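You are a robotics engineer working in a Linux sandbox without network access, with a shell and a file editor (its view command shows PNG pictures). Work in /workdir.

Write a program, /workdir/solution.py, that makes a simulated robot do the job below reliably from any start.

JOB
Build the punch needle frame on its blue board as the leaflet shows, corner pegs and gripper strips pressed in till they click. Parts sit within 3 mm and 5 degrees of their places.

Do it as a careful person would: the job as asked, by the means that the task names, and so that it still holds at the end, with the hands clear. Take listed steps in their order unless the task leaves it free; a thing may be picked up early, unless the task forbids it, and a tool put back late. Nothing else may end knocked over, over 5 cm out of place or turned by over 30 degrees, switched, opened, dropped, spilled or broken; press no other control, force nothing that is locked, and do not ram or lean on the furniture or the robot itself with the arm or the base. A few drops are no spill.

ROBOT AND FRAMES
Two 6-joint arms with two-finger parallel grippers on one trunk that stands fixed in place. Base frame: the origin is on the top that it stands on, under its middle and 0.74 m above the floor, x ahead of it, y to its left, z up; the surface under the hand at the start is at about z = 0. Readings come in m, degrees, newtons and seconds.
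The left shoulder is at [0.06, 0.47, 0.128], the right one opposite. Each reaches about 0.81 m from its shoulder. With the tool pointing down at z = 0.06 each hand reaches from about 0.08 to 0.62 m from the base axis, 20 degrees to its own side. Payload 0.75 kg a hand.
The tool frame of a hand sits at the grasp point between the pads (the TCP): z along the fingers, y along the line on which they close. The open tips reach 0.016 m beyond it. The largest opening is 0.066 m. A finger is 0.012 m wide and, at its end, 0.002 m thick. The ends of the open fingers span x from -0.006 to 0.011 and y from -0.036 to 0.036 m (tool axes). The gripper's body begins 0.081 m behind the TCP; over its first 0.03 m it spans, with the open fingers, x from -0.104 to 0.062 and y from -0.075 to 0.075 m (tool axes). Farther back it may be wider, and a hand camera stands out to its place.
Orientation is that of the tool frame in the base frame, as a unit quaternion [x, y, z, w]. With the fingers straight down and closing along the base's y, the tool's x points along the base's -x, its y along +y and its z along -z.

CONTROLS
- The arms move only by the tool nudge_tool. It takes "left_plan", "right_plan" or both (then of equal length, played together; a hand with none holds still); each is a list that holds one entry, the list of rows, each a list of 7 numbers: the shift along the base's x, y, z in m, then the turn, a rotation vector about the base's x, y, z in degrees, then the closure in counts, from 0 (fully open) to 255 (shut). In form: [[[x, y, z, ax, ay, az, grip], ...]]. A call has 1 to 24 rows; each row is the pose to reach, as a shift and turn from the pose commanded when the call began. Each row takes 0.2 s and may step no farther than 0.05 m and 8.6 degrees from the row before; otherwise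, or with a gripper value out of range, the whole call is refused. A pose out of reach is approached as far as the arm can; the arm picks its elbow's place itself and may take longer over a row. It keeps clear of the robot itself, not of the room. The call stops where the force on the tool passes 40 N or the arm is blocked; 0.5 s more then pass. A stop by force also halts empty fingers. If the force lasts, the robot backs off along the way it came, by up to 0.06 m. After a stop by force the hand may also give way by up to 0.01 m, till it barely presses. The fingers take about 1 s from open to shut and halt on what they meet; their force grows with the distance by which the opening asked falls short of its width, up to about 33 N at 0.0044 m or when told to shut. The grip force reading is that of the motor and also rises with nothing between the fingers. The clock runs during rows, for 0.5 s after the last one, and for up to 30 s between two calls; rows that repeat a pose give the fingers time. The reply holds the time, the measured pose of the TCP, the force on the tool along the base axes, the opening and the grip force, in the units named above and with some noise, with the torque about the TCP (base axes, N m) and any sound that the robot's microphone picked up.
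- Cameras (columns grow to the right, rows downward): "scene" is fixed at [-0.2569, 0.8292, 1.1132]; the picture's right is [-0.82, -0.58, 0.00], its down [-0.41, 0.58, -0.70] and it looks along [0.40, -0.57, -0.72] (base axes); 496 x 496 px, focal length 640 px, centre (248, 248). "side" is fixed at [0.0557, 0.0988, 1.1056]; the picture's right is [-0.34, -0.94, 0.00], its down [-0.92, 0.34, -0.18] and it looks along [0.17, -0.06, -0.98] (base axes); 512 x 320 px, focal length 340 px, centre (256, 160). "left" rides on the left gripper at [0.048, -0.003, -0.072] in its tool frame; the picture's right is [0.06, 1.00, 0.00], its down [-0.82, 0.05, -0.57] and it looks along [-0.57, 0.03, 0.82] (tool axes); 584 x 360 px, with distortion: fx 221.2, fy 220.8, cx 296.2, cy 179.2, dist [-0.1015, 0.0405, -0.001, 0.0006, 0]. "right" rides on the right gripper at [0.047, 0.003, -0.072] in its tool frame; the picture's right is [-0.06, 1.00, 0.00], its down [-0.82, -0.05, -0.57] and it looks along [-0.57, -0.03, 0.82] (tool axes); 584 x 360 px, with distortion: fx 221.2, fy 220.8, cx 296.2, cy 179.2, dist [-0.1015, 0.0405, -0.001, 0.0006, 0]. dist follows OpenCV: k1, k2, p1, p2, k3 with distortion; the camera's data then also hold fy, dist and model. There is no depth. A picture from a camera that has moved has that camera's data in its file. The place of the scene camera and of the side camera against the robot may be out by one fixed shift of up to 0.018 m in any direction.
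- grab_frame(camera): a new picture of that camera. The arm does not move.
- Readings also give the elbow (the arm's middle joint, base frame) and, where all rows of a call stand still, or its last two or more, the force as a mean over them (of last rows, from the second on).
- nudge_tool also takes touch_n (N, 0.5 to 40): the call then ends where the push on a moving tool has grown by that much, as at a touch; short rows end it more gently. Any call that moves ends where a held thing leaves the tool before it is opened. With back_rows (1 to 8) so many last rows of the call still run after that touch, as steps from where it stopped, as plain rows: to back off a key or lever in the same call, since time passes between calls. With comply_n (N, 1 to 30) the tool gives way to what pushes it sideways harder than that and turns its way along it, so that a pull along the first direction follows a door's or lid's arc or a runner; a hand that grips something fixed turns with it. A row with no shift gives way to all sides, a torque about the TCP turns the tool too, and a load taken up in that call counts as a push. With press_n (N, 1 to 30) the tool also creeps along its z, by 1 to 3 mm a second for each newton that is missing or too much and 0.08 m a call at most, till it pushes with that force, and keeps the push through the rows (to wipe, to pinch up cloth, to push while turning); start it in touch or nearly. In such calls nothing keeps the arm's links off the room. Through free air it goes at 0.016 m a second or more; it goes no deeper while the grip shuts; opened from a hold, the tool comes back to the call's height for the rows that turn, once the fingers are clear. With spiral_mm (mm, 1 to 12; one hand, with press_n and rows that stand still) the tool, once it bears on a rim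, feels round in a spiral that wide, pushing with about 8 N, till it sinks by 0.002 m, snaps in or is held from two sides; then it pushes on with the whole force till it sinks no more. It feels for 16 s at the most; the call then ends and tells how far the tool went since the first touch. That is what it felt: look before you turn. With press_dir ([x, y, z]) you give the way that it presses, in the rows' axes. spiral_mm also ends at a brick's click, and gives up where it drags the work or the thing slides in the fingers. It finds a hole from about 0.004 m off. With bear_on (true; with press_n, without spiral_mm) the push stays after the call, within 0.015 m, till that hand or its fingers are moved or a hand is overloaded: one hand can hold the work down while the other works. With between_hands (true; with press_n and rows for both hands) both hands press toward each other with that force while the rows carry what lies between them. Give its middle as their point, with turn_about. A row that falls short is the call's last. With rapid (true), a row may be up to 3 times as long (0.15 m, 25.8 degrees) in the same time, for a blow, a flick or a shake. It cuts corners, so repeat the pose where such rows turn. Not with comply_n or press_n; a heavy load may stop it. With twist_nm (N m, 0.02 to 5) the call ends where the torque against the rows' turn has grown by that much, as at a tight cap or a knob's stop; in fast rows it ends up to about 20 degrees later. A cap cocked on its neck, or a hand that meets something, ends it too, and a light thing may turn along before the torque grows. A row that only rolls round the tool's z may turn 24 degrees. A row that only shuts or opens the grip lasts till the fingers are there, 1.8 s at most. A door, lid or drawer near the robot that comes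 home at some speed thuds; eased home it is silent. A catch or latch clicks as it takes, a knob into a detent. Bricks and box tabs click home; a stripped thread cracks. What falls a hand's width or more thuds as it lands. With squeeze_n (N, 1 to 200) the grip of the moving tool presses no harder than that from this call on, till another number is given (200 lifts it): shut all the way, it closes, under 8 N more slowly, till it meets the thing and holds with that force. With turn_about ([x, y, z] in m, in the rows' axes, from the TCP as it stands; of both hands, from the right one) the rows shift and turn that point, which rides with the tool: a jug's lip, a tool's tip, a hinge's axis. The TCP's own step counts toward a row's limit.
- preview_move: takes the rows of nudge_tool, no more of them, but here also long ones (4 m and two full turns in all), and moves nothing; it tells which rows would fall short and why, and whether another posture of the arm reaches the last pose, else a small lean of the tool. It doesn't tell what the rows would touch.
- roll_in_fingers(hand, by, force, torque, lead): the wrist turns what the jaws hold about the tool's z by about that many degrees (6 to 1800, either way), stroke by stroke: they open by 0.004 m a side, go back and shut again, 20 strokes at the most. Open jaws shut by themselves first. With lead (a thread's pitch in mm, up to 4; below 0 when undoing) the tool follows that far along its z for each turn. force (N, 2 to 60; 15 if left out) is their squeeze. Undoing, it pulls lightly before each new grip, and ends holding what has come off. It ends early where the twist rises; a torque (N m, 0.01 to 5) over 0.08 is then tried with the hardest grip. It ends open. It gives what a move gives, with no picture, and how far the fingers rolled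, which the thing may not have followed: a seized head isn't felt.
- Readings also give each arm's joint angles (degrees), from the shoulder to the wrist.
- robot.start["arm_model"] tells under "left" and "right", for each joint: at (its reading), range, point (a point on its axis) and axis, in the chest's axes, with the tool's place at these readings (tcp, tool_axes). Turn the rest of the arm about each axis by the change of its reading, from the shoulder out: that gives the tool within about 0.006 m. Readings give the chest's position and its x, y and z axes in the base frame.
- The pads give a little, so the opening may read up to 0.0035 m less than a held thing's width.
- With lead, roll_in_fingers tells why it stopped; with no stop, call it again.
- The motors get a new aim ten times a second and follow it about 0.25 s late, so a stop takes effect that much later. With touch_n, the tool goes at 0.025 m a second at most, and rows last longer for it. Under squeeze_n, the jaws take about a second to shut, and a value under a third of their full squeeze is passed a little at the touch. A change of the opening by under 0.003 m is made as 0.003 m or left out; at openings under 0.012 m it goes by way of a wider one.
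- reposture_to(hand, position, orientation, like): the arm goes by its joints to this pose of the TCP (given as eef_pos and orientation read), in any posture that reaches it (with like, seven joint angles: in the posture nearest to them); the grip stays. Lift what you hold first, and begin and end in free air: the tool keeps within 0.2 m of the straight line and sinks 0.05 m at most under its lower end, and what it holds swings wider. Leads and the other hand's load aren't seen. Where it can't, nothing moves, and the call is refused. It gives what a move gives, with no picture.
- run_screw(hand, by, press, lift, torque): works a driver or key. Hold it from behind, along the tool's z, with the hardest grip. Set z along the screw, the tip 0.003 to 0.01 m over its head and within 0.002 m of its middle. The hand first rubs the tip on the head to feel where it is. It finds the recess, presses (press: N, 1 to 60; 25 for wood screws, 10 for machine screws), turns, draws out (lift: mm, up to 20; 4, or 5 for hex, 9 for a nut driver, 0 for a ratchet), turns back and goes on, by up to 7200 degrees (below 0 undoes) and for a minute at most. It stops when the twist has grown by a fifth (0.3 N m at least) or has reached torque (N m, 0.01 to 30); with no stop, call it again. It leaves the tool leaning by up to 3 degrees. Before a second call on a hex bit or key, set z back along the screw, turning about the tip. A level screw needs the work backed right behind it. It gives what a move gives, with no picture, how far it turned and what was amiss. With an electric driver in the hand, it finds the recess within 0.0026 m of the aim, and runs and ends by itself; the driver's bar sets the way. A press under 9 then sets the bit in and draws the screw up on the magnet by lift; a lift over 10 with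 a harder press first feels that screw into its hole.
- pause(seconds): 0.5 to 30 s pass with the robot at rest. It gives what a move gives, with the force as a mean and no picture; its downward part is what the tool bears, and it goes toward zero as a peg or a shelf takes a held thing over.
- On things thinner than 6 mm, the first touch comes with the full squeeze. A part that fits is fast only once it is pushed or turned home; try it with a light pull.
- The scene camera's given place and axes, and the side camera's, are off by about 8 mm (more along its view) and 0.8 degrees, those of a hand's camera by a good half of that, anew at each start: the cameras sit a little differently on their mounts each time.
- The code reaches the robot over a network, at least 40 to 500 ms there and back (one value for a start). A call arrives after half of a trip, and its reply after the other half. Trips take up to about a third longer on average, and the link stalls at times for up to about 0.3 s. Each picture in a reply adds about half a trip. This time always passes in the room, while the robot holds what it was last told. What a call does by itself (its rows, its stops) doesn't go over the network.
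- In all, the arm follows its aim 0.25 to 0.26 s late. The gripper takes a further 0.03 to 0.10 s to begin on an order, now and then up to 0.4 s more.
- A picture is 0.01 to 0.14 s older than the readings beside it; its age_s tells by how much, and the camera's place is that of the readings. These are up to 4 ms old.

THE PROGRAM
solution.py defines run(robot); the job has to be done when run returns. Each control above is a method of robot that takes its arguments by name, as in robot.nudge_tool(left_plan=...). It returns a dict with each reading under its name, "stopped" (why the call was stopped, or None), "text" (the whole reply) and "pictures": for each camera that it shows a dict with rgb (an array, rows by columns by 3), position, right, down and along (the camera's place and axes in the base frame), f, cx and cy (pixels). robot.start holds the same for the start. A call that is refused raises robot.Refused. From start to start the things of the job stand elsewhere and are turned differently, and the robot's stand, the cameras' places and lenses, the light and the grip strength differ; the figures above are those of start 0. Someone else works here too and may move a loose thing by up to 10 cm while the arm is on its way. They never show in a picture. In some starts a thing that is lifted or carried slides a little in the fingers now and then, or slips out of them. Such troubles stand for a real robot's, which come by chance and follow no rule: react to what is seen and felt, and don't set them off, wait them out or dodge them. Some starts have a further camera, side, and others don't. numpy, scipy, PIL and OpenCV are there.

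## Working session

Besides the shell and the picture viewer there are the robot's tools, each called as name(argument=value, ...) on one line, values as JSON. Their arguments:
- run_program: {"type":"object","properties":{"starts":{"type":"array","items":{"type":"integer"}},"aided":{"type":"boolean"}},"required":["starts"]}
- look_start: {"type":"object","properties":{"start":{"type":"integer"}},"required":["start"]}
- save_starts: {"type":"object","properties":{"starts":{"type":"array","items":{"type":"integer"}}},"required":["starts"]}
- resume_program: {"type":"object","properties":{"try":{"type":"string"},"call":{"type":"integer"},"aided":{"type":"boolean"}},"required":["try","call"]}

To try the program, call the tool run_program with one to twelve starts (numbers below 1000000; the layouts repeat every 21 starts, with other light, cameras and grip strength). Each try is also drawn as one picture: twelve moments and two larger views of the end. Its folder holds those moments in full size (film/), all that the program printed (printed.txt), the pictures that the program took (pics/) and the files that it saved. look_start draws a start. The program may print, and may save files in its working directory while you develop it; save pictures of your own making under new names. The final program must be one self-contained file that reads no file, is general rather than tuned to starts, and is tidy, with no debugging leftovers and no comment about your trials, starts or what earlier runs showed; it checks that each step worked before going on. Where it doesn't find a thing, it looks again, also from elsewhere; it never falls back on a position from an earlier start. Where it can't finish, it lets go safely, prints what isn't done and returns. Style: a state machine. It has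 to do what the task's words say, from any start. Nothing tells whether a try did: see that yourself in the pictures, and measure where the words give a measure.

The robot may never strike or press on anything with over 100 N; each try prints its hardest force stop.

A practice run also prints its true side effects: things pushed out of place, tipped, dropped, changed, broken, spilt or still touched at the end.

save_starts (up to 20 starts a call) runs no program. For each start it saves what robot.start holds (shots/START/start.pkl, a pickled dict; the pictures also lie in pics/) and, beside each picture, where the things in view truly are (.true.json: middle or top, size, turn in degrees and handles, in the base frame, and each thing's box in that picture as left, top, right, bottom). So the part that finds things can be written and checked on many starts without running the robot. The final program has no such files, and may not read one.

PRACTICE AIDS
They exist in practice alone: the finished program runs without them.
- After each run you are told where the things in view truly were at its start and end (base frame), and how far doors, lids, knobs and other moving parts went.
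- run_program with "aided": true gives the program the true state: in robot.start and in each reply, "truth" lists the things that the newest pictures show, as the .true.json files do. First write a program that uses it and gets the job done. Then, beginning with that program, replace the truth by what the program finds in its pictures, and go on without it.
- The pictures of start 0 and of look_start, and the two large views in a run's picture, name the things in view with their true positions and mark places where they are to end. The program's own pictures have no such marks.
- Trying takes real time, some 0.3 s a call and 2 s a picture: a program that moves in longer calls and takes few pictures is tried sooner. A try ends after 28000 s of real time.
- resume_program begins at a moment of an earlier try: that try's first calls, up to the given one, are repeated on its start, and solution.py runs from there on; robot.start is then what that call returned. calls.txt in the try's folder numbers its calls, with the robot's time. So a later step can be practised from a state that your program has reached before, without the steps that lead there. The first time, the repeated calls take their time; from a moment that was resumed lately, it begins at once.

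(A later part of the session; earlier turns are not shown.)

```bash
cd /workdir; cat src/h_hand.py src/i_frame.py
```

```text
# ------------------------------------------------------------------ hands

JOINT_SETS = np.array(list(itertools.product((0, 1), repeat=6)))[1:]
JOINT_JUMP = np.array([0.08, 0.08, 0.1, 0.2, 0.25, 0.2]) * DEG


def viewpoint(target, yaw, distance, slant=0.0):
    """The tool's pose at which the free part of its camera's picture shows the target."""
    R = turn(Z * yaw) @ turn(Y * (16 * DEG - slant)) @ DOWN
    return pose(np.array(target) - R @ (SIGHT * distance + CAMERA_PLACE), R)


class Hand:
    """An arm with its gripper and its camera, moved in the terms of the room."""

    def __init__(self, arm, world, planner, palette):
        self.arm, self.name, self.world, self.planner, self.palette = arm, arm.name, world, planner, palette
        self.side = 1 if self.name == "left" else -1
        self.other = None

    @property
    def T(self):
        return self.world.tool(self.name, self.arm.q)[0]

    @property
    def load(self):
        return next((part for part in self.world.parts if part.holder == self.name), None)

    def points(self):
        """Points on the hand and on what it holds, in the tool frame."""
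        points, part = hand_points(self.arm.width), self.load
        if part:
            corners = part.shape.corners
            points = np.vstack([points, carry(part.T, np.linspace(corners[:4], corners[4:], 9).reshape(-1, 3))])
        return points

    def take_readings(self):
        self.other.arm.read(self.arm.reply)
        for hand in (self, self.other):
            self.world.follow_arm(hand.name, hand.arm.q)

    def snap(self):
        self.arm.rest()
        self.take_readings()
        self.check_load()
        frame = self.arm.robot.grab_frame(camera=self.name)["pictures"][self.name]
        q = self.arm.chain.inverse(camera_pose(frame) @ inverse(self.world.stated_mount[self.name]))
        picture = Picture(frame, self.name, q, self.arm.width)
        self.palette.classify(picture)
        return picture

    def look(self):
        picture = self.snap()
        self.world.observe(picture)
        return picture

    def open_to(self, width):
        if abs(width - self.arm.width) > 0.0015 or self.arm.grip == 255:
            self.arm.set_opening(width)

    def close(self):
        self.arm.set_opening(0)
        self.arm.rest()
        self.take_readings()

    def check_load(self):
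        part = self.load
        if part and self.arm.width < part.width - 0.005:
            self.world.forget(part)
            raise Setback(f"the {part.kind} slipped out of the {self.name} hand")

    def run(self, postures):
        free = self.arm.run(postures)
        self.take_readings()
        self.check_load()
        if not free:
            self.planner.failures[self.name].append(self.world.tool(self.name, postures[-1])[0])
            raise Setback(f"the {self.name} arm didn't get there: {self.arm.reply['stopped'] or 'out of reach'}")

    def slide(self, *goals, stride=0.012):
        """Goes straight through poses nearby."""
        stops = [self.arm.T] + [self.world.reading_for(self.name, goal) for goal in goals]
        self.run([q for a, b in zip(stops, stops[1:]) for q in self.arm.line(a, b, stride)])

    def raised(self, T):
        """The pose above T in which all clears the parts, drawn in as far as the arm's reach calls for."""
        T = shifted(T, Z * max(0, CARRY_HEIGHT - carry(T, self.points())[:, 2].min()))
        inward = unit((self.arm.chain.shoulder - T[:3, 3]) * (1, 1, 0))
        for _ in range(10):
            if self.planner.posture(self.name, T)[2] > JOINT_LOW[2]:
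                break
            T = shifted(T, 0.004 * inward)
        return T

    def risk(self, postures):
        """How near a way comes to the fixtures, the parts, the other hand and the joints' limits."""
        offset = self.world.errors[self.name][OFFSET]
        points = np.array([carry(self.arm.chain.forward(q + offset)[0], self.points()[::3]) for q in postures])
        other = carry(self.other.T, self.other.points()[::7])
        gaps = (self.planner.fixture_gap(points).min(1) - 0.025, points[..., 2].min(1) - CARRY_HEIGHT + 0.004,
                norm(points[:, ::3, None] - other, axis=3).min((1, 2)) - 0.08, np.array([joint_margin(q) for q in postures]))
        return sum(max(0, min(0, gap[0], gap[-1]) - gap.min()) for gap in gaps) + 1e-4 * len(postures)

    def travel(self, goal):
        """Goes up, over and down, by way of the board's middle where the direct way is tight."""
        arm, reading = self.arm, lambda T: self.world.reading_for(self.name, T)
        start, end = self.raised(self.T), self.raised(goal)
        middle = (start[:3, 3] + end[:3, 3]) / 2
        hubs = [middle + 0.02 * Z] + [np.array([0.3, y, middle[2] + 0.01]) for y in (middle[1], 0.25 * self.side)]
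        routes = []
        for vias in [[]] + [[pose(hub, T[:3, :3]) for T in (start, end)] for hub in hubs]:
            stops = [arm.chain.inverse(reading(T)) for T in (start, *vias, end)]
            routes.append([stops[0]] + [q for a, b in zip(stops, stops[1:]) for q in arm.between(a, b)])
            if self.risk(routes[-1]) < 0.008:
                break
        route = min(routes, key=self.risk)
        self.run(arm.line(arm.T, reading(start), 0.02) + route[1:] + arm.line(reading(end), reading(goal), 0.02))

    def settle(self, goal, marks, tolerance, tries=8, scale=np.diag([1, 1, 0.4])):
        """Turns as few joints as will do till the marks, points in the tool frame, are where the goal has them."""
        arm, aim = self.arm, self.world.reading_for(self.name, goal)
        for attempt in range(tries + 1):
            T, points, axes = arm.chain.forward(arm.q)
            at = carry(T, marks)
            miss = (carry(aim, marks) - at) @ scale
            worst = norm(miss, axis=1).max()
            if worst < tolerance or attempt == tries:
                return worst
            wanted = np.r_[miss.ravel() / np.sqrt(len(at)), 0.015 * step_between(T, aim)[3:]]
            levers = np.cross(axes[:, None], at - points[:, None]) @ scale / np.sqrt(len(at))
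            J = np.c_[levers.reshape(6, -1), 0.015 * axes].T
            options = []
            for moved in JOINT_SETS:
                K = J * moved
                change = np.linalg.solve(K.T @ K + 1e-5 * np.eye(6), K.T @ wanted)
                options.append((norm(wanted - K @ change) ** 2 + norm(K * JOINT_JUMP) ** 2, change))
            self.run([arm.q + min(options, key=lambda option: option[0])[1]])

    def see(self, part):
        """Looks, and makes sure that the part is where it is thought to be, unless close checks keep showing that it is."""
        self.look()
        if part.seen != self.world.clock and part.checks < 2:
            part.missed += 2
            raise Setback(f"the {part.kind} is not where it was")

    def approach(self, goal):
        """Goes to a pose with the other hand out of the way, and opens if there is no load."""
        self.other.park()
        self.travel(goal)
        if not self.load:
            self.open_to(FULL_OPENING)

    def look_about(self, goal):
        """Looks from both sides of a pose, where the load hides less of what lies under it."""
        for offset in (-0.07, 0.05):
            T = self.raised(goal @ pose(X * offset))
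            if np.isfinite(self.planner.awkwardness(self.name, T)) and self.planner.fixture_gap(carry(T, self.points())).min() > 0:
                self.travel(T)
                self.look()

    def take(self, part, move):
        """From over the part: closes round it, and makes sure that the pads have its width between them."""
        aim = lambda: self.world.locate(part)[0] @ move.grasp.tool
        depth = FINGER_TIP[2] - carry(inverse(move.grasp.tool), part.shape.corners)[:, 2].clip(0).min() + 0.005
        part.failed_grasps, part.checks = part.failed_grasps + [move.grasp.tool], 0
        self.open_to(move.opening)
        self.slide(backed(aim(), depth))
        self.look()
        self.settle(backed(aim(), depth), FINGER_TIP[None], 0.0007, tries=4)
        self.slide(aim(), stride=0.008)
        self.settle(aim(), FINGER_TIP[None], 0.001, tries=2, scale=np.eye(3))
        self.close()
        if not -0.0037 < self.arm.width - move.grasp.width < 0.0025:
            self.world.loosen(part, SLIPPED if part.holder else MOVED[part.kind])
            raise Setback(f"the fingers missed the {part.kind}")
        self.world.grip(part, self.name, inverse(move.grasp.tool))
        part.width, part.failed_grasps = move.grasp.width, []
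        if part.kind == "peg":
            part.T = hanging(part.T, Z)

    def height_over(self, aim, marks):
        return (carry(self.T, marks) - carry(aim, marks))[:, 2].mean()

    def arc_at(self, aim, marks):
        """The way that the marks go at the aim as the shoulder turns down."""
        _, points, axes = self.arm.chain.forward(self.arm.q)
        return np.cross(axes[1], carry(aim, marks).mean(0) - points[1])

    def line_up(self, aim, marks, tolerance):
        """Settles the load a little over the aim, on the arc along which the shoulder would lower it there."""
        arc = self.arc_at(aim, marks)
        rise = arc / arc[2]
        self.settle(shifted(aim, 0.0035 * rise), marks, tolerance, 10, np.array([X, Y, (-rise[0], -rise[1], 0.15)]))

    def lower(self, aim, marks, depth, leans):
        """Lowers the load by the shoulder alone till it is that far under the aim, or bears on something."""
        arm = self.arm
        slack = (arm.play(arm.q) + arm.q - arm.command)[1]
        first = slack - (self.height_over(aim, marks) + depth + 0.0015) / self.arc_at(aim, marks)[2]
        for angle in [max(first, 0.2 * DEG)] + [0.4 * DEG] * (leans - 1):
            if self.height_over(aim, marks) > -depth:
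                arm.lean(angle)
                self.take_readings()

    def push_till_click(self, most_force, most_way):
        """Pushes straight down, harder while it gets no farther. Each joint's command leads by what that force bends it."""
        arm, force = self.arm, 0.0
        floor = arm.T[2, 3] - most_way
        while force <= most_force and arm.T[2, 3] > floor and not arm.clicked:
            T, points, axes = arm.chain.forward(arm.q + self.world.errors[self.name][OFFSET])
            levers, height = -np.cross(axes, carry(T, FINGER_TIP) - points)[:, 2], arm.T[2, 3]
            descent = arm.chain.inverse(shifted(arm.T, -0.003 * Z)) - arm.q
            way = np.sign(descent) * (abs(descent) > 0.1 * DEG)
            if not arm.lead_to(arm.q + descent + way * arm.play(arm.q) + force * levers / STIFFNESS, way):
                break
            force += 4 * (height - arm.T[2, 3] < 0.0015)
        arm.lead_to(arm.q, np.zeros(6))
        self.take_readings()

    def let_go(self, opening):
        part = self.load
        self.open_to(opening)
        self.world.rehome(part, None)
        self.world.loosen(part, six(0.002, 0.1) if part.kind == "peg" else six(0.0007, (0.015, 0.015, 0.005)))
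        self.slide(backed(self.T, HOVER))

    def park(self):
        if self.side * self.T[1, 3] < 0.36 or self.T[2, 3] < 0.12:
            self.travel(pose((0.28, 0.42 * self.side, 0.16), turn(-Z * self.side * 30 * DEG) @ DOWN))

# ------------------------------------------------------------------ the frame

ENTRY = {"long bar": 0.0, "short bar": BAR_HEIGHT, "peg": SHANK_LENGTH, "long strip": GROOVE_DEPTH, "short strip": GROOVE_DEPTH}
MARKS = {kind: np.outer((1, -1), X * reach) for kind, reach in
         (("long bar", LONG_NOTCH), ("short bar", SHORT_NOTCH), ("long strip", 0.07), ("short strip", 0.055))}
MARKS["peg"] = -SHANK_LENGTH * Z[None]
IN_SLOT = {"long bar": (0.02, 0.02, 0.004), "short bar": (0.014, 0.006, 0.028), "peg": (0.003, 0.003, 0.019),
           "long strip": (0.002, 0.002, 0.0027), "short strip": (0.002, 0.002, 0.0027)}
UNSEATED = {"short bar": six((0.004, 0.0003, 0.005), (0.01, 0.05, 0)), "peg": six((0, 0, 0.004), 0.01),
            "long strip": six((0.002, 0.0002, 0.002), (0.03, 0.02, 0)), "short strip": six((0.002, 0.0002, 0.002), (0.03, 0.025, 0))}
LEEWAY = {"peg": 0.005, "long strip": 0.0015, "short strip": 0.0015}
IN_LINE, LEVEL = np.array([0.003, 0.002, 0.003]), 0.003


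@dataclass(eq=False)
class Slot:
    """A part's place in the frame, and the places of the bars that carry it."""
    kind: str
    nominal: np.ndarray
    hosts: list = field(default_factory=list)
    part: Body = None
    clicked: bool = False
    tries: int = 0
    lead: int = 0


class Frame:
    """The leaflet's steps as slots in their order. The frame stands wherever its first long bar has come to lie."""

    def __init__(self, world):
        self.world, self.site = world, None
        self.longs = [Slot("long bar", flat(0, side * SHORT_NOTCH, BAR_HEIGHT / 2, 0)) for side in (1, -1)]
        self.shorts = [Slot("short bar", flat(end * LONG_NOTCH, 0, BAR_HEIGHT / 2, np.pi / 2), self.longs) for end in (1, -1)]
        pegs = [Slot("peg", bar.nominal @ pose((end * SHORT_NOTCH, 0, BAR_HEIGHT / 2)), [bar]) for bar in self.shorts for end in (1, -1)]
        strips = [Slot(bar.kind.replace("bar", "strip"), bar.nominal @ pose(Z * ((BAR_HEIGHT + STRIP_HEIGHT) / 2 - GROOVE_DEPTH)), [bar])
                  for bar in self.longs + self.shorts]
        self.slots = self.longs + self.shorts + pegs + strips

    def choose_site(self):
        """A place on the felt that the building arm reaches well and that few parts have to leave."""
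        board = self.world.board.T

        def cost(site):
            covered = sum(self.overlaps(site, SITE_HALF + 0.01, part) for part in self.world.loose_parts() if part.kind != "long bar")
            return covered + ((site[1, 3] - 0.17) / 0.06) ** 2 + 10 * (site[1, 3] < 0.11)

        ends = FELT_HALF[1] - SITE_HALF[0] - 0.015
        self.site = min((board @ flat(-0.02, along, BOARD_TOP, np.pi / 2) for along in np.arange(-0.1, ends, 0.005)), key=cost)

    @staticmethod
    def overlaps(T, half, part):
        """Whether a part reaches into the rectangle of these half sizes round T."""
        corners = part.shape.corners
        points = carry(inverse(T) @ part.T, np.linspace(corners[:4], corners[4:], 25).reshape(-1, 3))
        return (abs(points[:, :2]) < half).all(1).any()

    def bar_pose(self, slot):
        """The pose of the bar in a slot, taken the way round that the slot has."""
        T = slot.part.T
        return T if T[:3, 0] @ (self.site @ slot.nominal)[:3, 0] > 0 else T @ HALF_TURN

    def follow_bars(self):
        first = next((slot for slot in self.longs if slot.part and slot.part.placed), None)
        if first:
            self.site = levelled(self.bar_pose(first)) @ inverse(first.nominal)

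    def seat(self, slot):
        """Where the part of a slot has to end, by the bars that are there."""
        self.follow_bars()
        if not slot.hosts:
            return self.site @ slot.nominal
        if len(slot.hosts) == 1:
            return self.bar_pose(slot.hosts[0]) @ inverse(slot.hosts[0].nominal) @ slot.nominal
        a, b = (carry(self.bar_pose(host), X * slot.nominal[0, 3]) for host in slot.hosts)
        return flat(*(a + b) / 2, np.arctan2(*(a - b)[1::-1]))

    def goals(self, slot):
        """The seat, with some leeway in height, in each turn that the part may have; over a peg, the camera is best inside the frame."""
        seat = shifted(self.seat(slot), Z * LEEWAY.get(slot.kind, 0))
        if slot.kind != "peg":
            return [(0.0, seat), (0.0, seat @ HALF_TURN)]
        inward = unit((self.site[:3, 3] - seat[:3, 3]) * (1, 1, 0))
        return [(1 - T[:3, 0] @ inward, T) for T in (seat @ flat(0, 0, 0, yaw * DEG) for yaw in range(15, 360, 30))]

    def misfit(self, slot, part):
        """How far a part's ends are from their places: along the slot, across it and in height."""
        T, marks = inverse(self.seat(slot)) @ part.T, MARKS[slot.kind]
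        if T[2, 2] < 0.95:
            return np.full(3, np.inf)
        return abs(carry(T if T[0, 0] > 0 else T @ HALF_TURN, marks) - marks).max(0)

    def parts(self):
        return [slot.part for slot in self.slots if slot.part and slot.part.placed]

    def review(self):
        """Notes which part is in which slot. What has clicked, or carries something, stays while it is seen about there."""
        self.follow_bars()
        fast = [slot for slot in self.slots if slot.clicked] + [host for slot in self.slots if slot.part for host in slot.hosts]
        for part in self.world.parts:
            part.placed = False
        for slot in self.slots:
            slot.part, reach = None, np.add(IN_SLOT[slot.kind], 0.005 * (slot in fast))
            for part in self.world.loose_parts() if all(host.part for host in slot.hosts) else ():
                if not slot.part and part.kind == slot.kind and (self.misfit(slot, part) < reach).all():
                    slot.part, part.placed = part, True

    def notch_gaps(self, slot, T):
        """From the notches of a short bar at T to those of the long bars, in the axes of its seat."""
        notches = np.array([carry(self.bar_pose(host), X * slot.nominal[0, 3]) for host in slot.hosts])
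        return (notches - carry(T, MARKS[slot.kind])) @ self.seat(slot)[:3, :3]

    def skew(self, slot):
        """The turn that would set a short bar's seat square to the long bars."""
        along = sum(self.bar_pose(host)[:3, 0] for host in slot.hosts) @ self.seat(slot)[:3, :3]
        return np.arctan2(along[0], -along[1])

    def is_done(self, slot):
        if slot.part is None or "bar" not in slot.kind:
            return slot.clicked and slot.part is not None
        if slot.hosts:
            return self.misfit(slot, slot.part)[2] < LEVEL or any(other.clicked for other in self.slots if slot in other.hosts)
        return any(short.part for short in self.shorts) or (self.misfit(slot, slot.part) < IN_LINE * (1 + 0.15 * slot.tries)).all()

    def undone(self):
        return [slot for slot in self.slots if not self.is_done(slot)]

    def step(self):
        """The slots that are left of the leaflet's present step."""
        undone = self.undone()
        return [slot for slot in undone if slot.kind == undone[0].kind]

    def blockers(self, slot):
        seat, half = self.seat(slot), SHAPES[slot.kind].high[:2] + 0.008
        return [part for part in self.world.loose_parts() if self.overlaps(seat, half, part)]

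    def loosen(self, shift=0 * Z):
        """Work on the frame may have shifted it a little, and its bars against each other till the pegs are in."""
        for part in self.parts():
            part.T = shifted(part.T, shift)
        self.world.loosen_together(self.parts(), six((0.002, 0.002, 0), (0, 0, 0.012)), self.site[:3, 3])
        for slot in self.longs + self.shorts:
            if slot.part and slot.part.placed and not any(other.clicked for other in self.slots):
                self.world.loosen(slot.part, six((0.0007, 0.0007, 0), (0, 0, 0.005)))
```

```bash
cd /workdir; cat src/k_job.py
```

```text
# ------------------------------------------------------------------ the job

SURVEY_VIEWS = ((0.28, 0.02, -90, 15), (0.28, 0.16, -90, 0), (0.3, 0.3, -90, 0), (0.3, 0.44, -90, 0),
                (0.42, 0.36, 0, 0), (0.38, 0.1, 0, 10), (0.2, 0.14, 0, 0), (0.09, 0.17, 0, -10))
SEARCH_PLACES = np.array([(x, y, 0.01) for x in (0.03, 0.15, 0.27, 0.39, 0.5) for y in np.linspace(-0.6, 0.6, 9)])
PINS_SHOWN, PROUD = 0.003, 0.0015
MOST_STEPS, MOST_SETBACKS, MOST_SEARCHES = 500, 50, 150


class Job:
    """The state machine. Each state is a method that does one step, checks it and returns the next state.

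    survey -> choose -> check | search | examine | pick | hand_over | set_down | fit | gauge | adjust | nudge | press
    -> choose ... -> inspect -> finish. A setback in any state leads to recover, and from there to choose again."""

    def __init__(self, robot):
        arms = {name: Arm(robot, name) for name in HANDS}
        self.world, self.palette = World(arms, robot.start), Palette()
        self.planner, self.frame = Planner(self.world), Frame(self.world)
        self.tactics = Tactics(self.world, self.planner, self.frame)
        self.hands = {name: Hand(arms[name], self.world, self.planner, self.palette) for name in HANDS}
        for name, hand in self.hands.items():
            hand.other = self.hands[other_hand(name)]
        self.searches, self.setbacks = np.zeros(len(SEARCH_PLACES)), 0

    def run(self, state):
        for _ in range(MOST_STEPS):
            if state is None or self.setbacks > MOST_SETBACKS:
                break
            try:
                state = state()
            except Setback as setback:
                print(f"Setback: {setback}.")
                self.setbacks += 1
                state = self.recover
        self.finish()

    def view(self, target, distance, *facings):
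        """Takes a picture of the target, from above or from one of these sides, with the hand that can do it best."""
        move = cheapest(self.planner.best_view(target, distance, unit(facing)) for facing in facings or [Z])
        if move:
            hand = self.hands[move.hand]
            hand.approach(hand.raised(move.goal) if hand.load else move.goal)
            return hand.look()

    def survey(self):
        """Sweeps the bench with both hand cameras, and finds the board and the parts."""
        world, sweeps = self.world, []
        for hand in self.hands.values():
            sweeps.append([])
            for x, y, yaw, slant in SURVEY_VIEWS:
                jitter = world.rng.uniform(-0.005, 0.005, 3) * min(self.setbacks, 4)
                hand.approach(viewpoint((x, y * hand.side, 0) + jitter, yaw * hand.side * DEG, 0.32, slant * DEG))
                sweeps[-1].append(hand.snap())
            world.learn_mount(sweeps[-1])
        pictures = sum(sweeps, [])
        for picture in pictures:
            world.observe(picture)
        if not find_board(world, pictures):
            raise Setback("the board was not found")
        for sweep in sweeps:
            lock_on_board(world, sweep)
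        for picture in pictures:
            world.observe(picture)
        find_parts(world, pictures)
        for picture in pictures:
            world.observe(picture)
        self.frame.choose_site()
        return self.choose

    def choose(self):
        """Decides from what is known what has to be done next."""
        world, frame = self.world, self.frame
        if frame.site is None:
            return self.survey
        frame.review()
        load = next((part for part in world.parts if part.holder), None)
        for part in frame.parts() + ([] if load else world.loose_parts()):
            if part.missed >= 2:
                return partial(self.check, part)
        if load:
            return self.choose_for_load(load)
        if not frame.step():
            return self.inspect
        for part in world.parts:
            wanted = part.kind == frame.step()[0].kind and not any(other.kind == part.kind for other in world.loose_parts())
            if part.T is None and (wanted or part.last_pose is not None):
                return partial(self.search, part)
        for slot in frame.step():
            if slot.part:
                return self.choose_remedy(slot)
        for part in world.loose_parts():
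            if part.kind == frame.step()[0].kind and "strip" in part.kind and not part.pins_known:
                return partial(self.examine, part)
        move, part = self.tactics.next_pick()
        if not move:
            for part in world.loose_parts():
                if part.kind == frame.step()[0].kind:
                    part.missed = 2
            raise Setback(f"no way to bring a {frame.step()[0].kind} to its place was found")
        return partial(self.pick, part, move)

    def choose_remedy(self, slot):
        """A part that is in its slot but not home is helped there, or else taken out for a new try."""
        part = slot.part
        if slot.kind == "long bar":
            return partial(self.adjust, slot)
        if slot.kind == "short bar":
            if slot.tries < 4 and abs(part.T[2, 1]) < 5 * DEG and self.frame.misfit(slot, part)[2] < BAR_HEIGHT / 2 + 2 * LEVEL:
                return partial(self.nudge, slot)
        elif slot.kind == "peg" or slot.tries < 2:
            return partial(self.press, slot)
        part.placed = part.pins_known = False
        slot.part, slot.tries = None, 0
        return partial(self.pick, part, self.tactics.fetching(part))

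    def choose_for_load(self, part):
        """A held part goes to its slot or to the other hand; it is set down where neither will do or it can't be made out."""
        fitting, slot = self.tactics.fitting(part)
        options = [(fitting, partial(self.fit, slot)), (self.tactics.handing(part), self.hand_over)] if part.missed < 4 else []
        if not options or cheapest(options)[0].cost > DETOUR:
            options.append((self.tactics.setting_down(part), self.set_down))
        move, state = cheapest(options)
        if not move:
            raise Setback(f"no place for the {part.kind} in hand was found")
        return partial(state, part, move)

    def check(self, part):
        """Looks from two sides at a part that pictures have failed to show. Unless it is plainly there, it is sought anew."""
        world, pictures, across = self.world, [], turn(Z * heading(part.T)) @ Y
        for side in (1, -1):
            world.loosen(part, MOVED[part.kind] * (0.3 if part.placed else 1))
            pictures += filter(None, [self.view(part.T[:3, 3], 0.18, Z + 0.4 * side * across)])
        part.missed, part.checks = 0, part.checks + 1
        if not pictures or put_to_test(world, pictures, part, part.T)[0] < (GOOD if part.placed else SURE):
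            world.forget(part)
            find_parts(world, pictures)
        return self.choose

    def search(self, part):
        """Looks for a part, first round its last place and then wherever it has looked least."""
        if self.searches.sum() > MOST_SEARCHES:
            return None
        centre = (self.world.board.T if part.last_pose is None else part.last_pose)[:3, 3]
        pictures = []
        for index in np.argsort(norm(SEARCH_PLACES - centre, axis=1) + 0.2 * self.searches)[:2]:
            self.searches[index] += 1
            pictures += filter(None, [self.view(SEARCH_PLACES[index], 0.23)])
        find_parts(self.world, pictures)
        return self.choose

    def examine(self, part):
        """Finds which face of a strip bears the pins."""
        rolls, ribbing = [pose(R=turn(X * quarter * np.pi / 2)) for quarter in range(4)], np.zeros(4)
        for distance, side in ((0.14, 1), (0.14, -1), (0.12, 0)):
            across = unit(np.cross(Z, part.T[:3, 0]))
            picture = self.view(part.T[:3, 3], distance, Z + side * across)
            if picture and part.seen != self.world.clock and part.checks < 2:
                part.missed = 2
                return self.choose
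            if picture:
                ribbing = np.maximum(ribbing, [picture.ribbing(part.shape, part.T @ roll) for roll in rolls])
            if ribbing.max() > 2 * PINS_SHOWN:
                break
        face = rolls[ribbing.argmax()] if ribbing.max() > PINS_SHOWN else side_up(part.T) @ rolls[2]
        part.T, part.pins_known = part.T @ face, True
        self.world.loosen(part, six(0.001, 0.01))
        return self.choose

    def pick(self, part, move):
        """Goes over a part, plans anew from the close view, and takes it."""
        for _ in range(3):
            if not move:
                raise Setback(f"the fingers have no room round the {part.kind}")
            hand, planned = self.hands[move.hand], backed(part.T @ move.grasp.tool, HOVER)
            hand.approach(planned)
            hand.see(part)
            move = self.tactics.fetching(part, [hand.name])
            if move and (abs(step_between(planned, backed(part.T @ move.grasp.tool, HOVER))) < six(0.02, 0.3)).all():
                hand.take(part, move)
                hand.slide(hand.raised(hand.T))
                hand.look()
                break
        return self.choose

    def hand_over(self, part, move):
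        giver, taker = self.hands[part.holder], self.hands[move.hand]
        taker.park()
        giver.travel(move.goal @ inverse(part.T))
        giver.see(part)
        taker.travel(backed(self.world.locate(part)[0] @ move.grasp.tool, 2 * HOVER))
        taker.open_to(0.05)
        taker.slide(backed(self.world.locate(part)[0] @ move.grasp.tool, HOVER))
        taker.see(part)
        opening = part.width + 0.02
        taker.take(part, move)
        giver.open_to(opening)
        giver.slide(backed(giver.T, HOVER))
        giver.look()
        taker.look()
        giver.slide(backed(giver.T, HOVER))
        giver.park()
        return self.choose

    def set_down(self, part, move):
        hand = self.hands[part.holder]
        aim = lambda height: shifted(move.goal, Z * height) @ inverse(part.T)
        hand.other.park()
        hand.travel(aim(0.03))
        hand.look()
        hand.slide(aim(0.002), stride=0.008)
        hand.settle(aim(0.001), carry(part.T, MARKS[part.kind]), 0.0015, tries=3, scale=np.diag([0.5, 0.5, 1]))
        hand.let_go(move.opening)
        corners = carry(part.T, part.shape.corners)
        part.T, part.moves = shifted(part.T, -Z * (corners[:, 2] - ground(self.world, corners)).min().clip(0)), part.moves + 1
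        hand.open_to(FULL_OPENING)
        hand.see(part)
        return self.choose

    def aim_for(self, slot, part, move):
        """The tool's pose for the held part standing at some height over its seat, by the latest looks."""
        spin = pose(R=self.frame.seat(slot)[:3, :3].T @ move.goal[:3, :3])
        return lambda height, offset=np.eye(4): self.frame.seat(slot) @ pose(Z * height) @ offset @ spin @ inverse(part.T)

    def fit(self, slot, part, move):
        """Brings the held part into its slot, and presses it in if it is to click."""
        hand, aim, entry = self.hands[part.holder], self.aim_for(slot, part, move), ENTRY[slot.kind]
        hand.other.park()
        if slot.kind != "peg":
            hand.look_about(aim(entry))
        hand.travel(aim(entry + 0.025))
        hand.see(part)
        if any(host.part.missed for host in slot.hosts):
            raise Setback("the frame is not where it was")
        hand.arm.clicked = False
        if slot.kind == "long bar":
            self.lay(hand, aim)
        elif slot.kind == "short bar":
            self.lap(hand, slot, aim)
        elif self.insert(hand, partial(aim, entry)):
            hand.push_till_click(12 if slot.kind == "peg" else 4, hand.T[2, 3] - aim(-0.003)[2, 3])
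        elif slot.kind == "peg":
            hand.slide(aim(entry + 0.016), stride=0.006)
            raise Setback("the peg didn't find its hole")
        slot.clicked = hand.arm.clicked
        return self.release(hand, slot, move.opening)

    def lay(self, hand, aim):
        hand.slide(aim(0.004))
        for _ in range(2):
            hand.look()
            marks, axes = carry(hand.load.T, MARKS["long bar"]), self.frame.site[:3, :3]
            hand.settle(aim(0.0015), marks, 0.0004, tries=8, scale=axes * (0.5, 1, 0.2))

    def lap(self, hand, slot, aim):
        """Lowers a short bar between the walls of both notches, a little off along its length. It comes in rolled,
        so that its lower edge finds the outer walls and draws the long bars into line."""
        frame, part, out = self.frame, hand.load, -np.sign(slot.nominal[0, 3])
        seat, skew, edge = frame.seat(slot), frame.skew(slot), pose((0, out * BAR_WIDTH / 2, -BAR_HEIGHT / 2))
        slot.lead = min((1, -1), key=lambda lead: self.planner.best_pick([BUILDER], replace(part, T=seat), end_pushes(part, -lead)).cost)
        along, slack = slot.lead * (0.004 + abs(frame.notch_gaps(slot, seat)[:, 0]).max()), abs(skew) * SHORT_NOTCH

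        def at(push, depth, roll):
            across = push - depth * np.tan(roll * DEG)
            return aim(BAR_HEIGHT - depth, flat(along, out * across, 0, skew) @ edge @ pose(R=turn(-X * out * roll * DEG)) @ inverse(edge))

        marks = carry(inverse(aim(0)) @ seat @ edge, MARKS[part.kind])
        hand.slide(shifted(at(-0.005 - slack, 0, 18), 0.007 * Z))
        hand.look()
        hand.line_up(at(-0.005 - slack, 0, 18), marks, 0.001)
        hand.lower(at(-0.005 - slack, 0, 18), marks, 0.004, 3)
        hand.slide(at(0.0022 + slack, 0.0055, 18), stride=0.0015)
        hand.lower(at(0.0022 + slack, 0, 18), marks, 0.0035, 2)
        hand.slide(*(at(0.003 + slack, depth, roll) for depth, roll in ((0.0055, 10), (0.0062, 4), (0.0078, 0), (0.01, 0))), stride=0.0015)
        frame.loosen(seat[:3, 1] * out * (0.0025 + slack))
        if hand.height_over(aim(BAR_HEIGHT), marks) > -0.004:
            raise Setback("the short bar didn't go between the walls of the notches")

    def insert(self, hand, aim):
        """Feels a peg into its hole or a strip into its groove, trying a little aside after a miss; true if it went in."""
        part = hand.load
        attempts, depth, leans = (8, 0.0022, 3) if part.kind == "peg" else (3, 0.0015, 2)
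        for attempt in range(attempts):
            for height in (0.016, 0.005) if attempt else (0.005,):
                hand.slide(shifted(aim(), Z * height), stride=0.006)
                hand.look()
            marks, aside = carry(part.T, MARKS[part.kind]), turn(Z * 2.4 * attempt) @ X * 0.0007 * (attempt > 1)
            hand.line_up(shifted(aim(), aside), marks, 0.0005)
            hand.lower(aim(), marks, 0.0022, leans)
            hand.look()
            if hand.height_over(aim(), marks) < -depth:
                return True
        return False

    def release(self, hand, slot, opening):
        """Leaves the held part in the slot, and looks how the frame stands now."""
        part = hand.load
        hand.let_go(opening)
        slot.part, part.placed = part, True
        self.frame.loosen()
        return self.look_back(hand, slot)

    def look_back(self, hand, slot):
        hand.open_to(FULL_OPENING)
        if slot.clicked:
            self.world.attach(slot.part, self.frame.seat(slot), slot.hosts[0].part)
        elif slot.hosts:
            self.world.loosen(slot.part, UNSEATED[slot.kind], slot.part.T[:3, :3])
        hand.look()
        if slot.kind == "long bar":
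            hand.slide(shifted(hand.T, Z * 0.04))
            hand.look()
        return self.choose if slot.clicked or slot.kind in ("long bar", "peg") else partial(self.gauge, slot)

    def gauge(self, slot):
        """Looks at a short bar or a strip from its side, which shows how far down its ends are."""
        part, seat = slot.part, self.frame.seat(slot)
        part.T = flat(*part.T[:2, 3], seat[2, 3] + UNSEATED[slot.kind][2], heading(part.T))
        self.world.loosen(part, UNSEATED[slot.kind], part.T[:3, :3])
        self.view(seat[:3, 3], 0.15, Z + 0.9 * seat[:3, 1], Z - 0.9 * seat[:3, 1])
        if part.seen != self.world.clock:
            part.missed += 2
        return self.choose

    def adjust(self, slot):
        """Shifts the second long bar where it lies till it is in line with the first."""
        part, slot.tries = slot.part, slot.tries + 1
        move = self.planner.best_pick(HANDS, part, beam_grasps(part, np.eye(4)))
        if not move:
            raise Setback("the fingers have no room round the long bar")
        hand = self.hands[move.hand]
        hand.approach(backed(part.T @ move.grasp.tool, HOVER))
        hand.see(part)
        goal = max((goal for _, goal in self.frame.goals(slot)), key=lambda T: T[:3, 0] @ part.T[:3, 0])
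        hand.take(part, move)
        self.lay(hand, self.aim_for(slot, part, Move(goal=goal)))
        return self.release(hand, slot, move.opening)

    def nudge(self, slot):
        """Pushes a short bar along with the shut fingers till its notches drop over the long bars."""
        frame, part, slot.tries = self.frame, slot.part, slot.tries + 1
        part.T = frame.bar_pose(slot)

        def shortfalls():
            gaps = frame.notch_gaps(slot, part.T)
            return gaps[gaps[:, 2] <= max(gaps[:, 2].min(), -LEVEL), 0]

        way = np.sign(shortfalls().mean() - 0.001 * slot.lead)
        move = self.planner.best_pick(HANDS, part, end_pushes(part, way))
        if not move:
            raise Setback("the fingers have no room at the end of the short bar")
        hand, aim = self.hands[move.hand], lambda: part.T @ move.grasp.tool
        hand.approach(backed(aim(), HOVER))
        hand.see(part)
        hand.close()
        hand.slide(backed(aim(), 0.018))
        hand.look()
        hand.slide(aim(), stride=0.006)
        hand.settle(aim(), FINGER_TIP[None], 0.0008, tries=4)
        along, distance = way * levelled(part.T)[:3, 0], max(0, *way * shortfalls())
        end = shifted(aim(), along * (RUN_UP + distance + 0.001 + 0.001 * slot.tries))
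        hand.slide(end, stride=0.0015)
        hand.slide(shifted(end, -RUN_UP * along), backed(end, HOVER))
        part.T = shifted(part.T, along * distance)
        frame.loosen()
        return self.look_back(hand, slot)

    def press(self, slot):
        """Presses a peg or a strip home with the shut fingertips."""
        part, slot.tries = slot.part, slot.tries + 1
        move = self.planner.best_pick(HANDS, part, fingertip_presses(part))
        if not move:
            raise Setback(f"the fingers have no room over the {part.kind}")
        hand = self.hands[move.hand]
        aim = lambda: part.T @ move.grasp.tool
        hand.approach(backed(aim(), HOVER))
        hand.see(part)
        hand.close()
        hand.arm.clicked = False
        hand.slide(backed(aim(), 0.012))
        hand.look()
        hand.slide(backed(aim(), 0.004), stride=0.004)
        hand.settle(backed(aim(), 0.003), FINGER_TIP[None], 0.001, tries=4)
        hand.push_till_click(24, self.frame.misfit(slot, part)[2] + 0.009)
        slot.clicked |= hand.arm.clicked
        hand.slide(backed(hand.T, HOVER))
        self.frame.loosen()
        return self.look_back(hand, slot)

    def recover(self):
        """Frees the hands from whatever they ran into; a hand that has its load keeps it."""
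        for hand in sorted(self.hands.values(), key=lambda hand: hand.load is not None):
            hand.arm.rest()
            hand.take_readings()
            hand.check_load()
            low = hand.raised(hand.T)[2, 3] > hand.T[2, 3] + 0.01
            if low and self.frame.parts():
                self.frame.loosen()
            if hand.load:
                hand.slide(hand.raised(hand.T))
                self.world.loosen(hand.load, SLIPPED)
                hand.look()
            elif low or norm(hand.T[:3, 3] - hand.other.T[:3, 3]) < 0.1:
                hand.open_to(hand.arm.width + 0.012)
                hand.slide(backed(hand.T, HOVER))
        return self.choose

    def inspect(self):
        """Looks the whole frame over from its sides. What has clicked but stands proud now is pressed again."""
        frame = self.frame
        fastened = [slot for slot in frame.slots if slot.clicked]
        for slot in fastened:
            self.world.loosen(slot.part, six(PROUD * Z, 0))
        for bar in frame.longs + frame.shorts:
            seat = frame.seat(bar)
            self.view(seat[:3, 3], 0.17, Z + 0.9 * seat[:3, 1], Z - 0.9 * seat[:3, 1])
        frame.review()
        for slot in fastened:
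            if slot.part and slot.tries < 3 and frame.misfit(slot, slot.part)[2] > PROUD:
                return partial(self.press, slot)
        return self.choose if frame.undone() or any(part.missed >= 2 > part.checks for part in frame.parts()) else None

    def finish(self):
        """Puts down what is still held, takes the hands clear, and tells what isn't done."""
        for hand in self.hands.values():
            try:
                move = hand.load and self.tactics.setting_down(hand.load)
                if move:
                    self.set_down(hand.load, move)
                hand.park()
            except Setback as setback:
                print(f"Setback: {setback}.")
        undone = [slot.kind for slot in self.frame.undone()]
        print("Not done: " + ", ".join(undone) + "." if undone else "The frame is built.")


def run(robot):
    job = Job(robot)
    job.run(job.survey)
```

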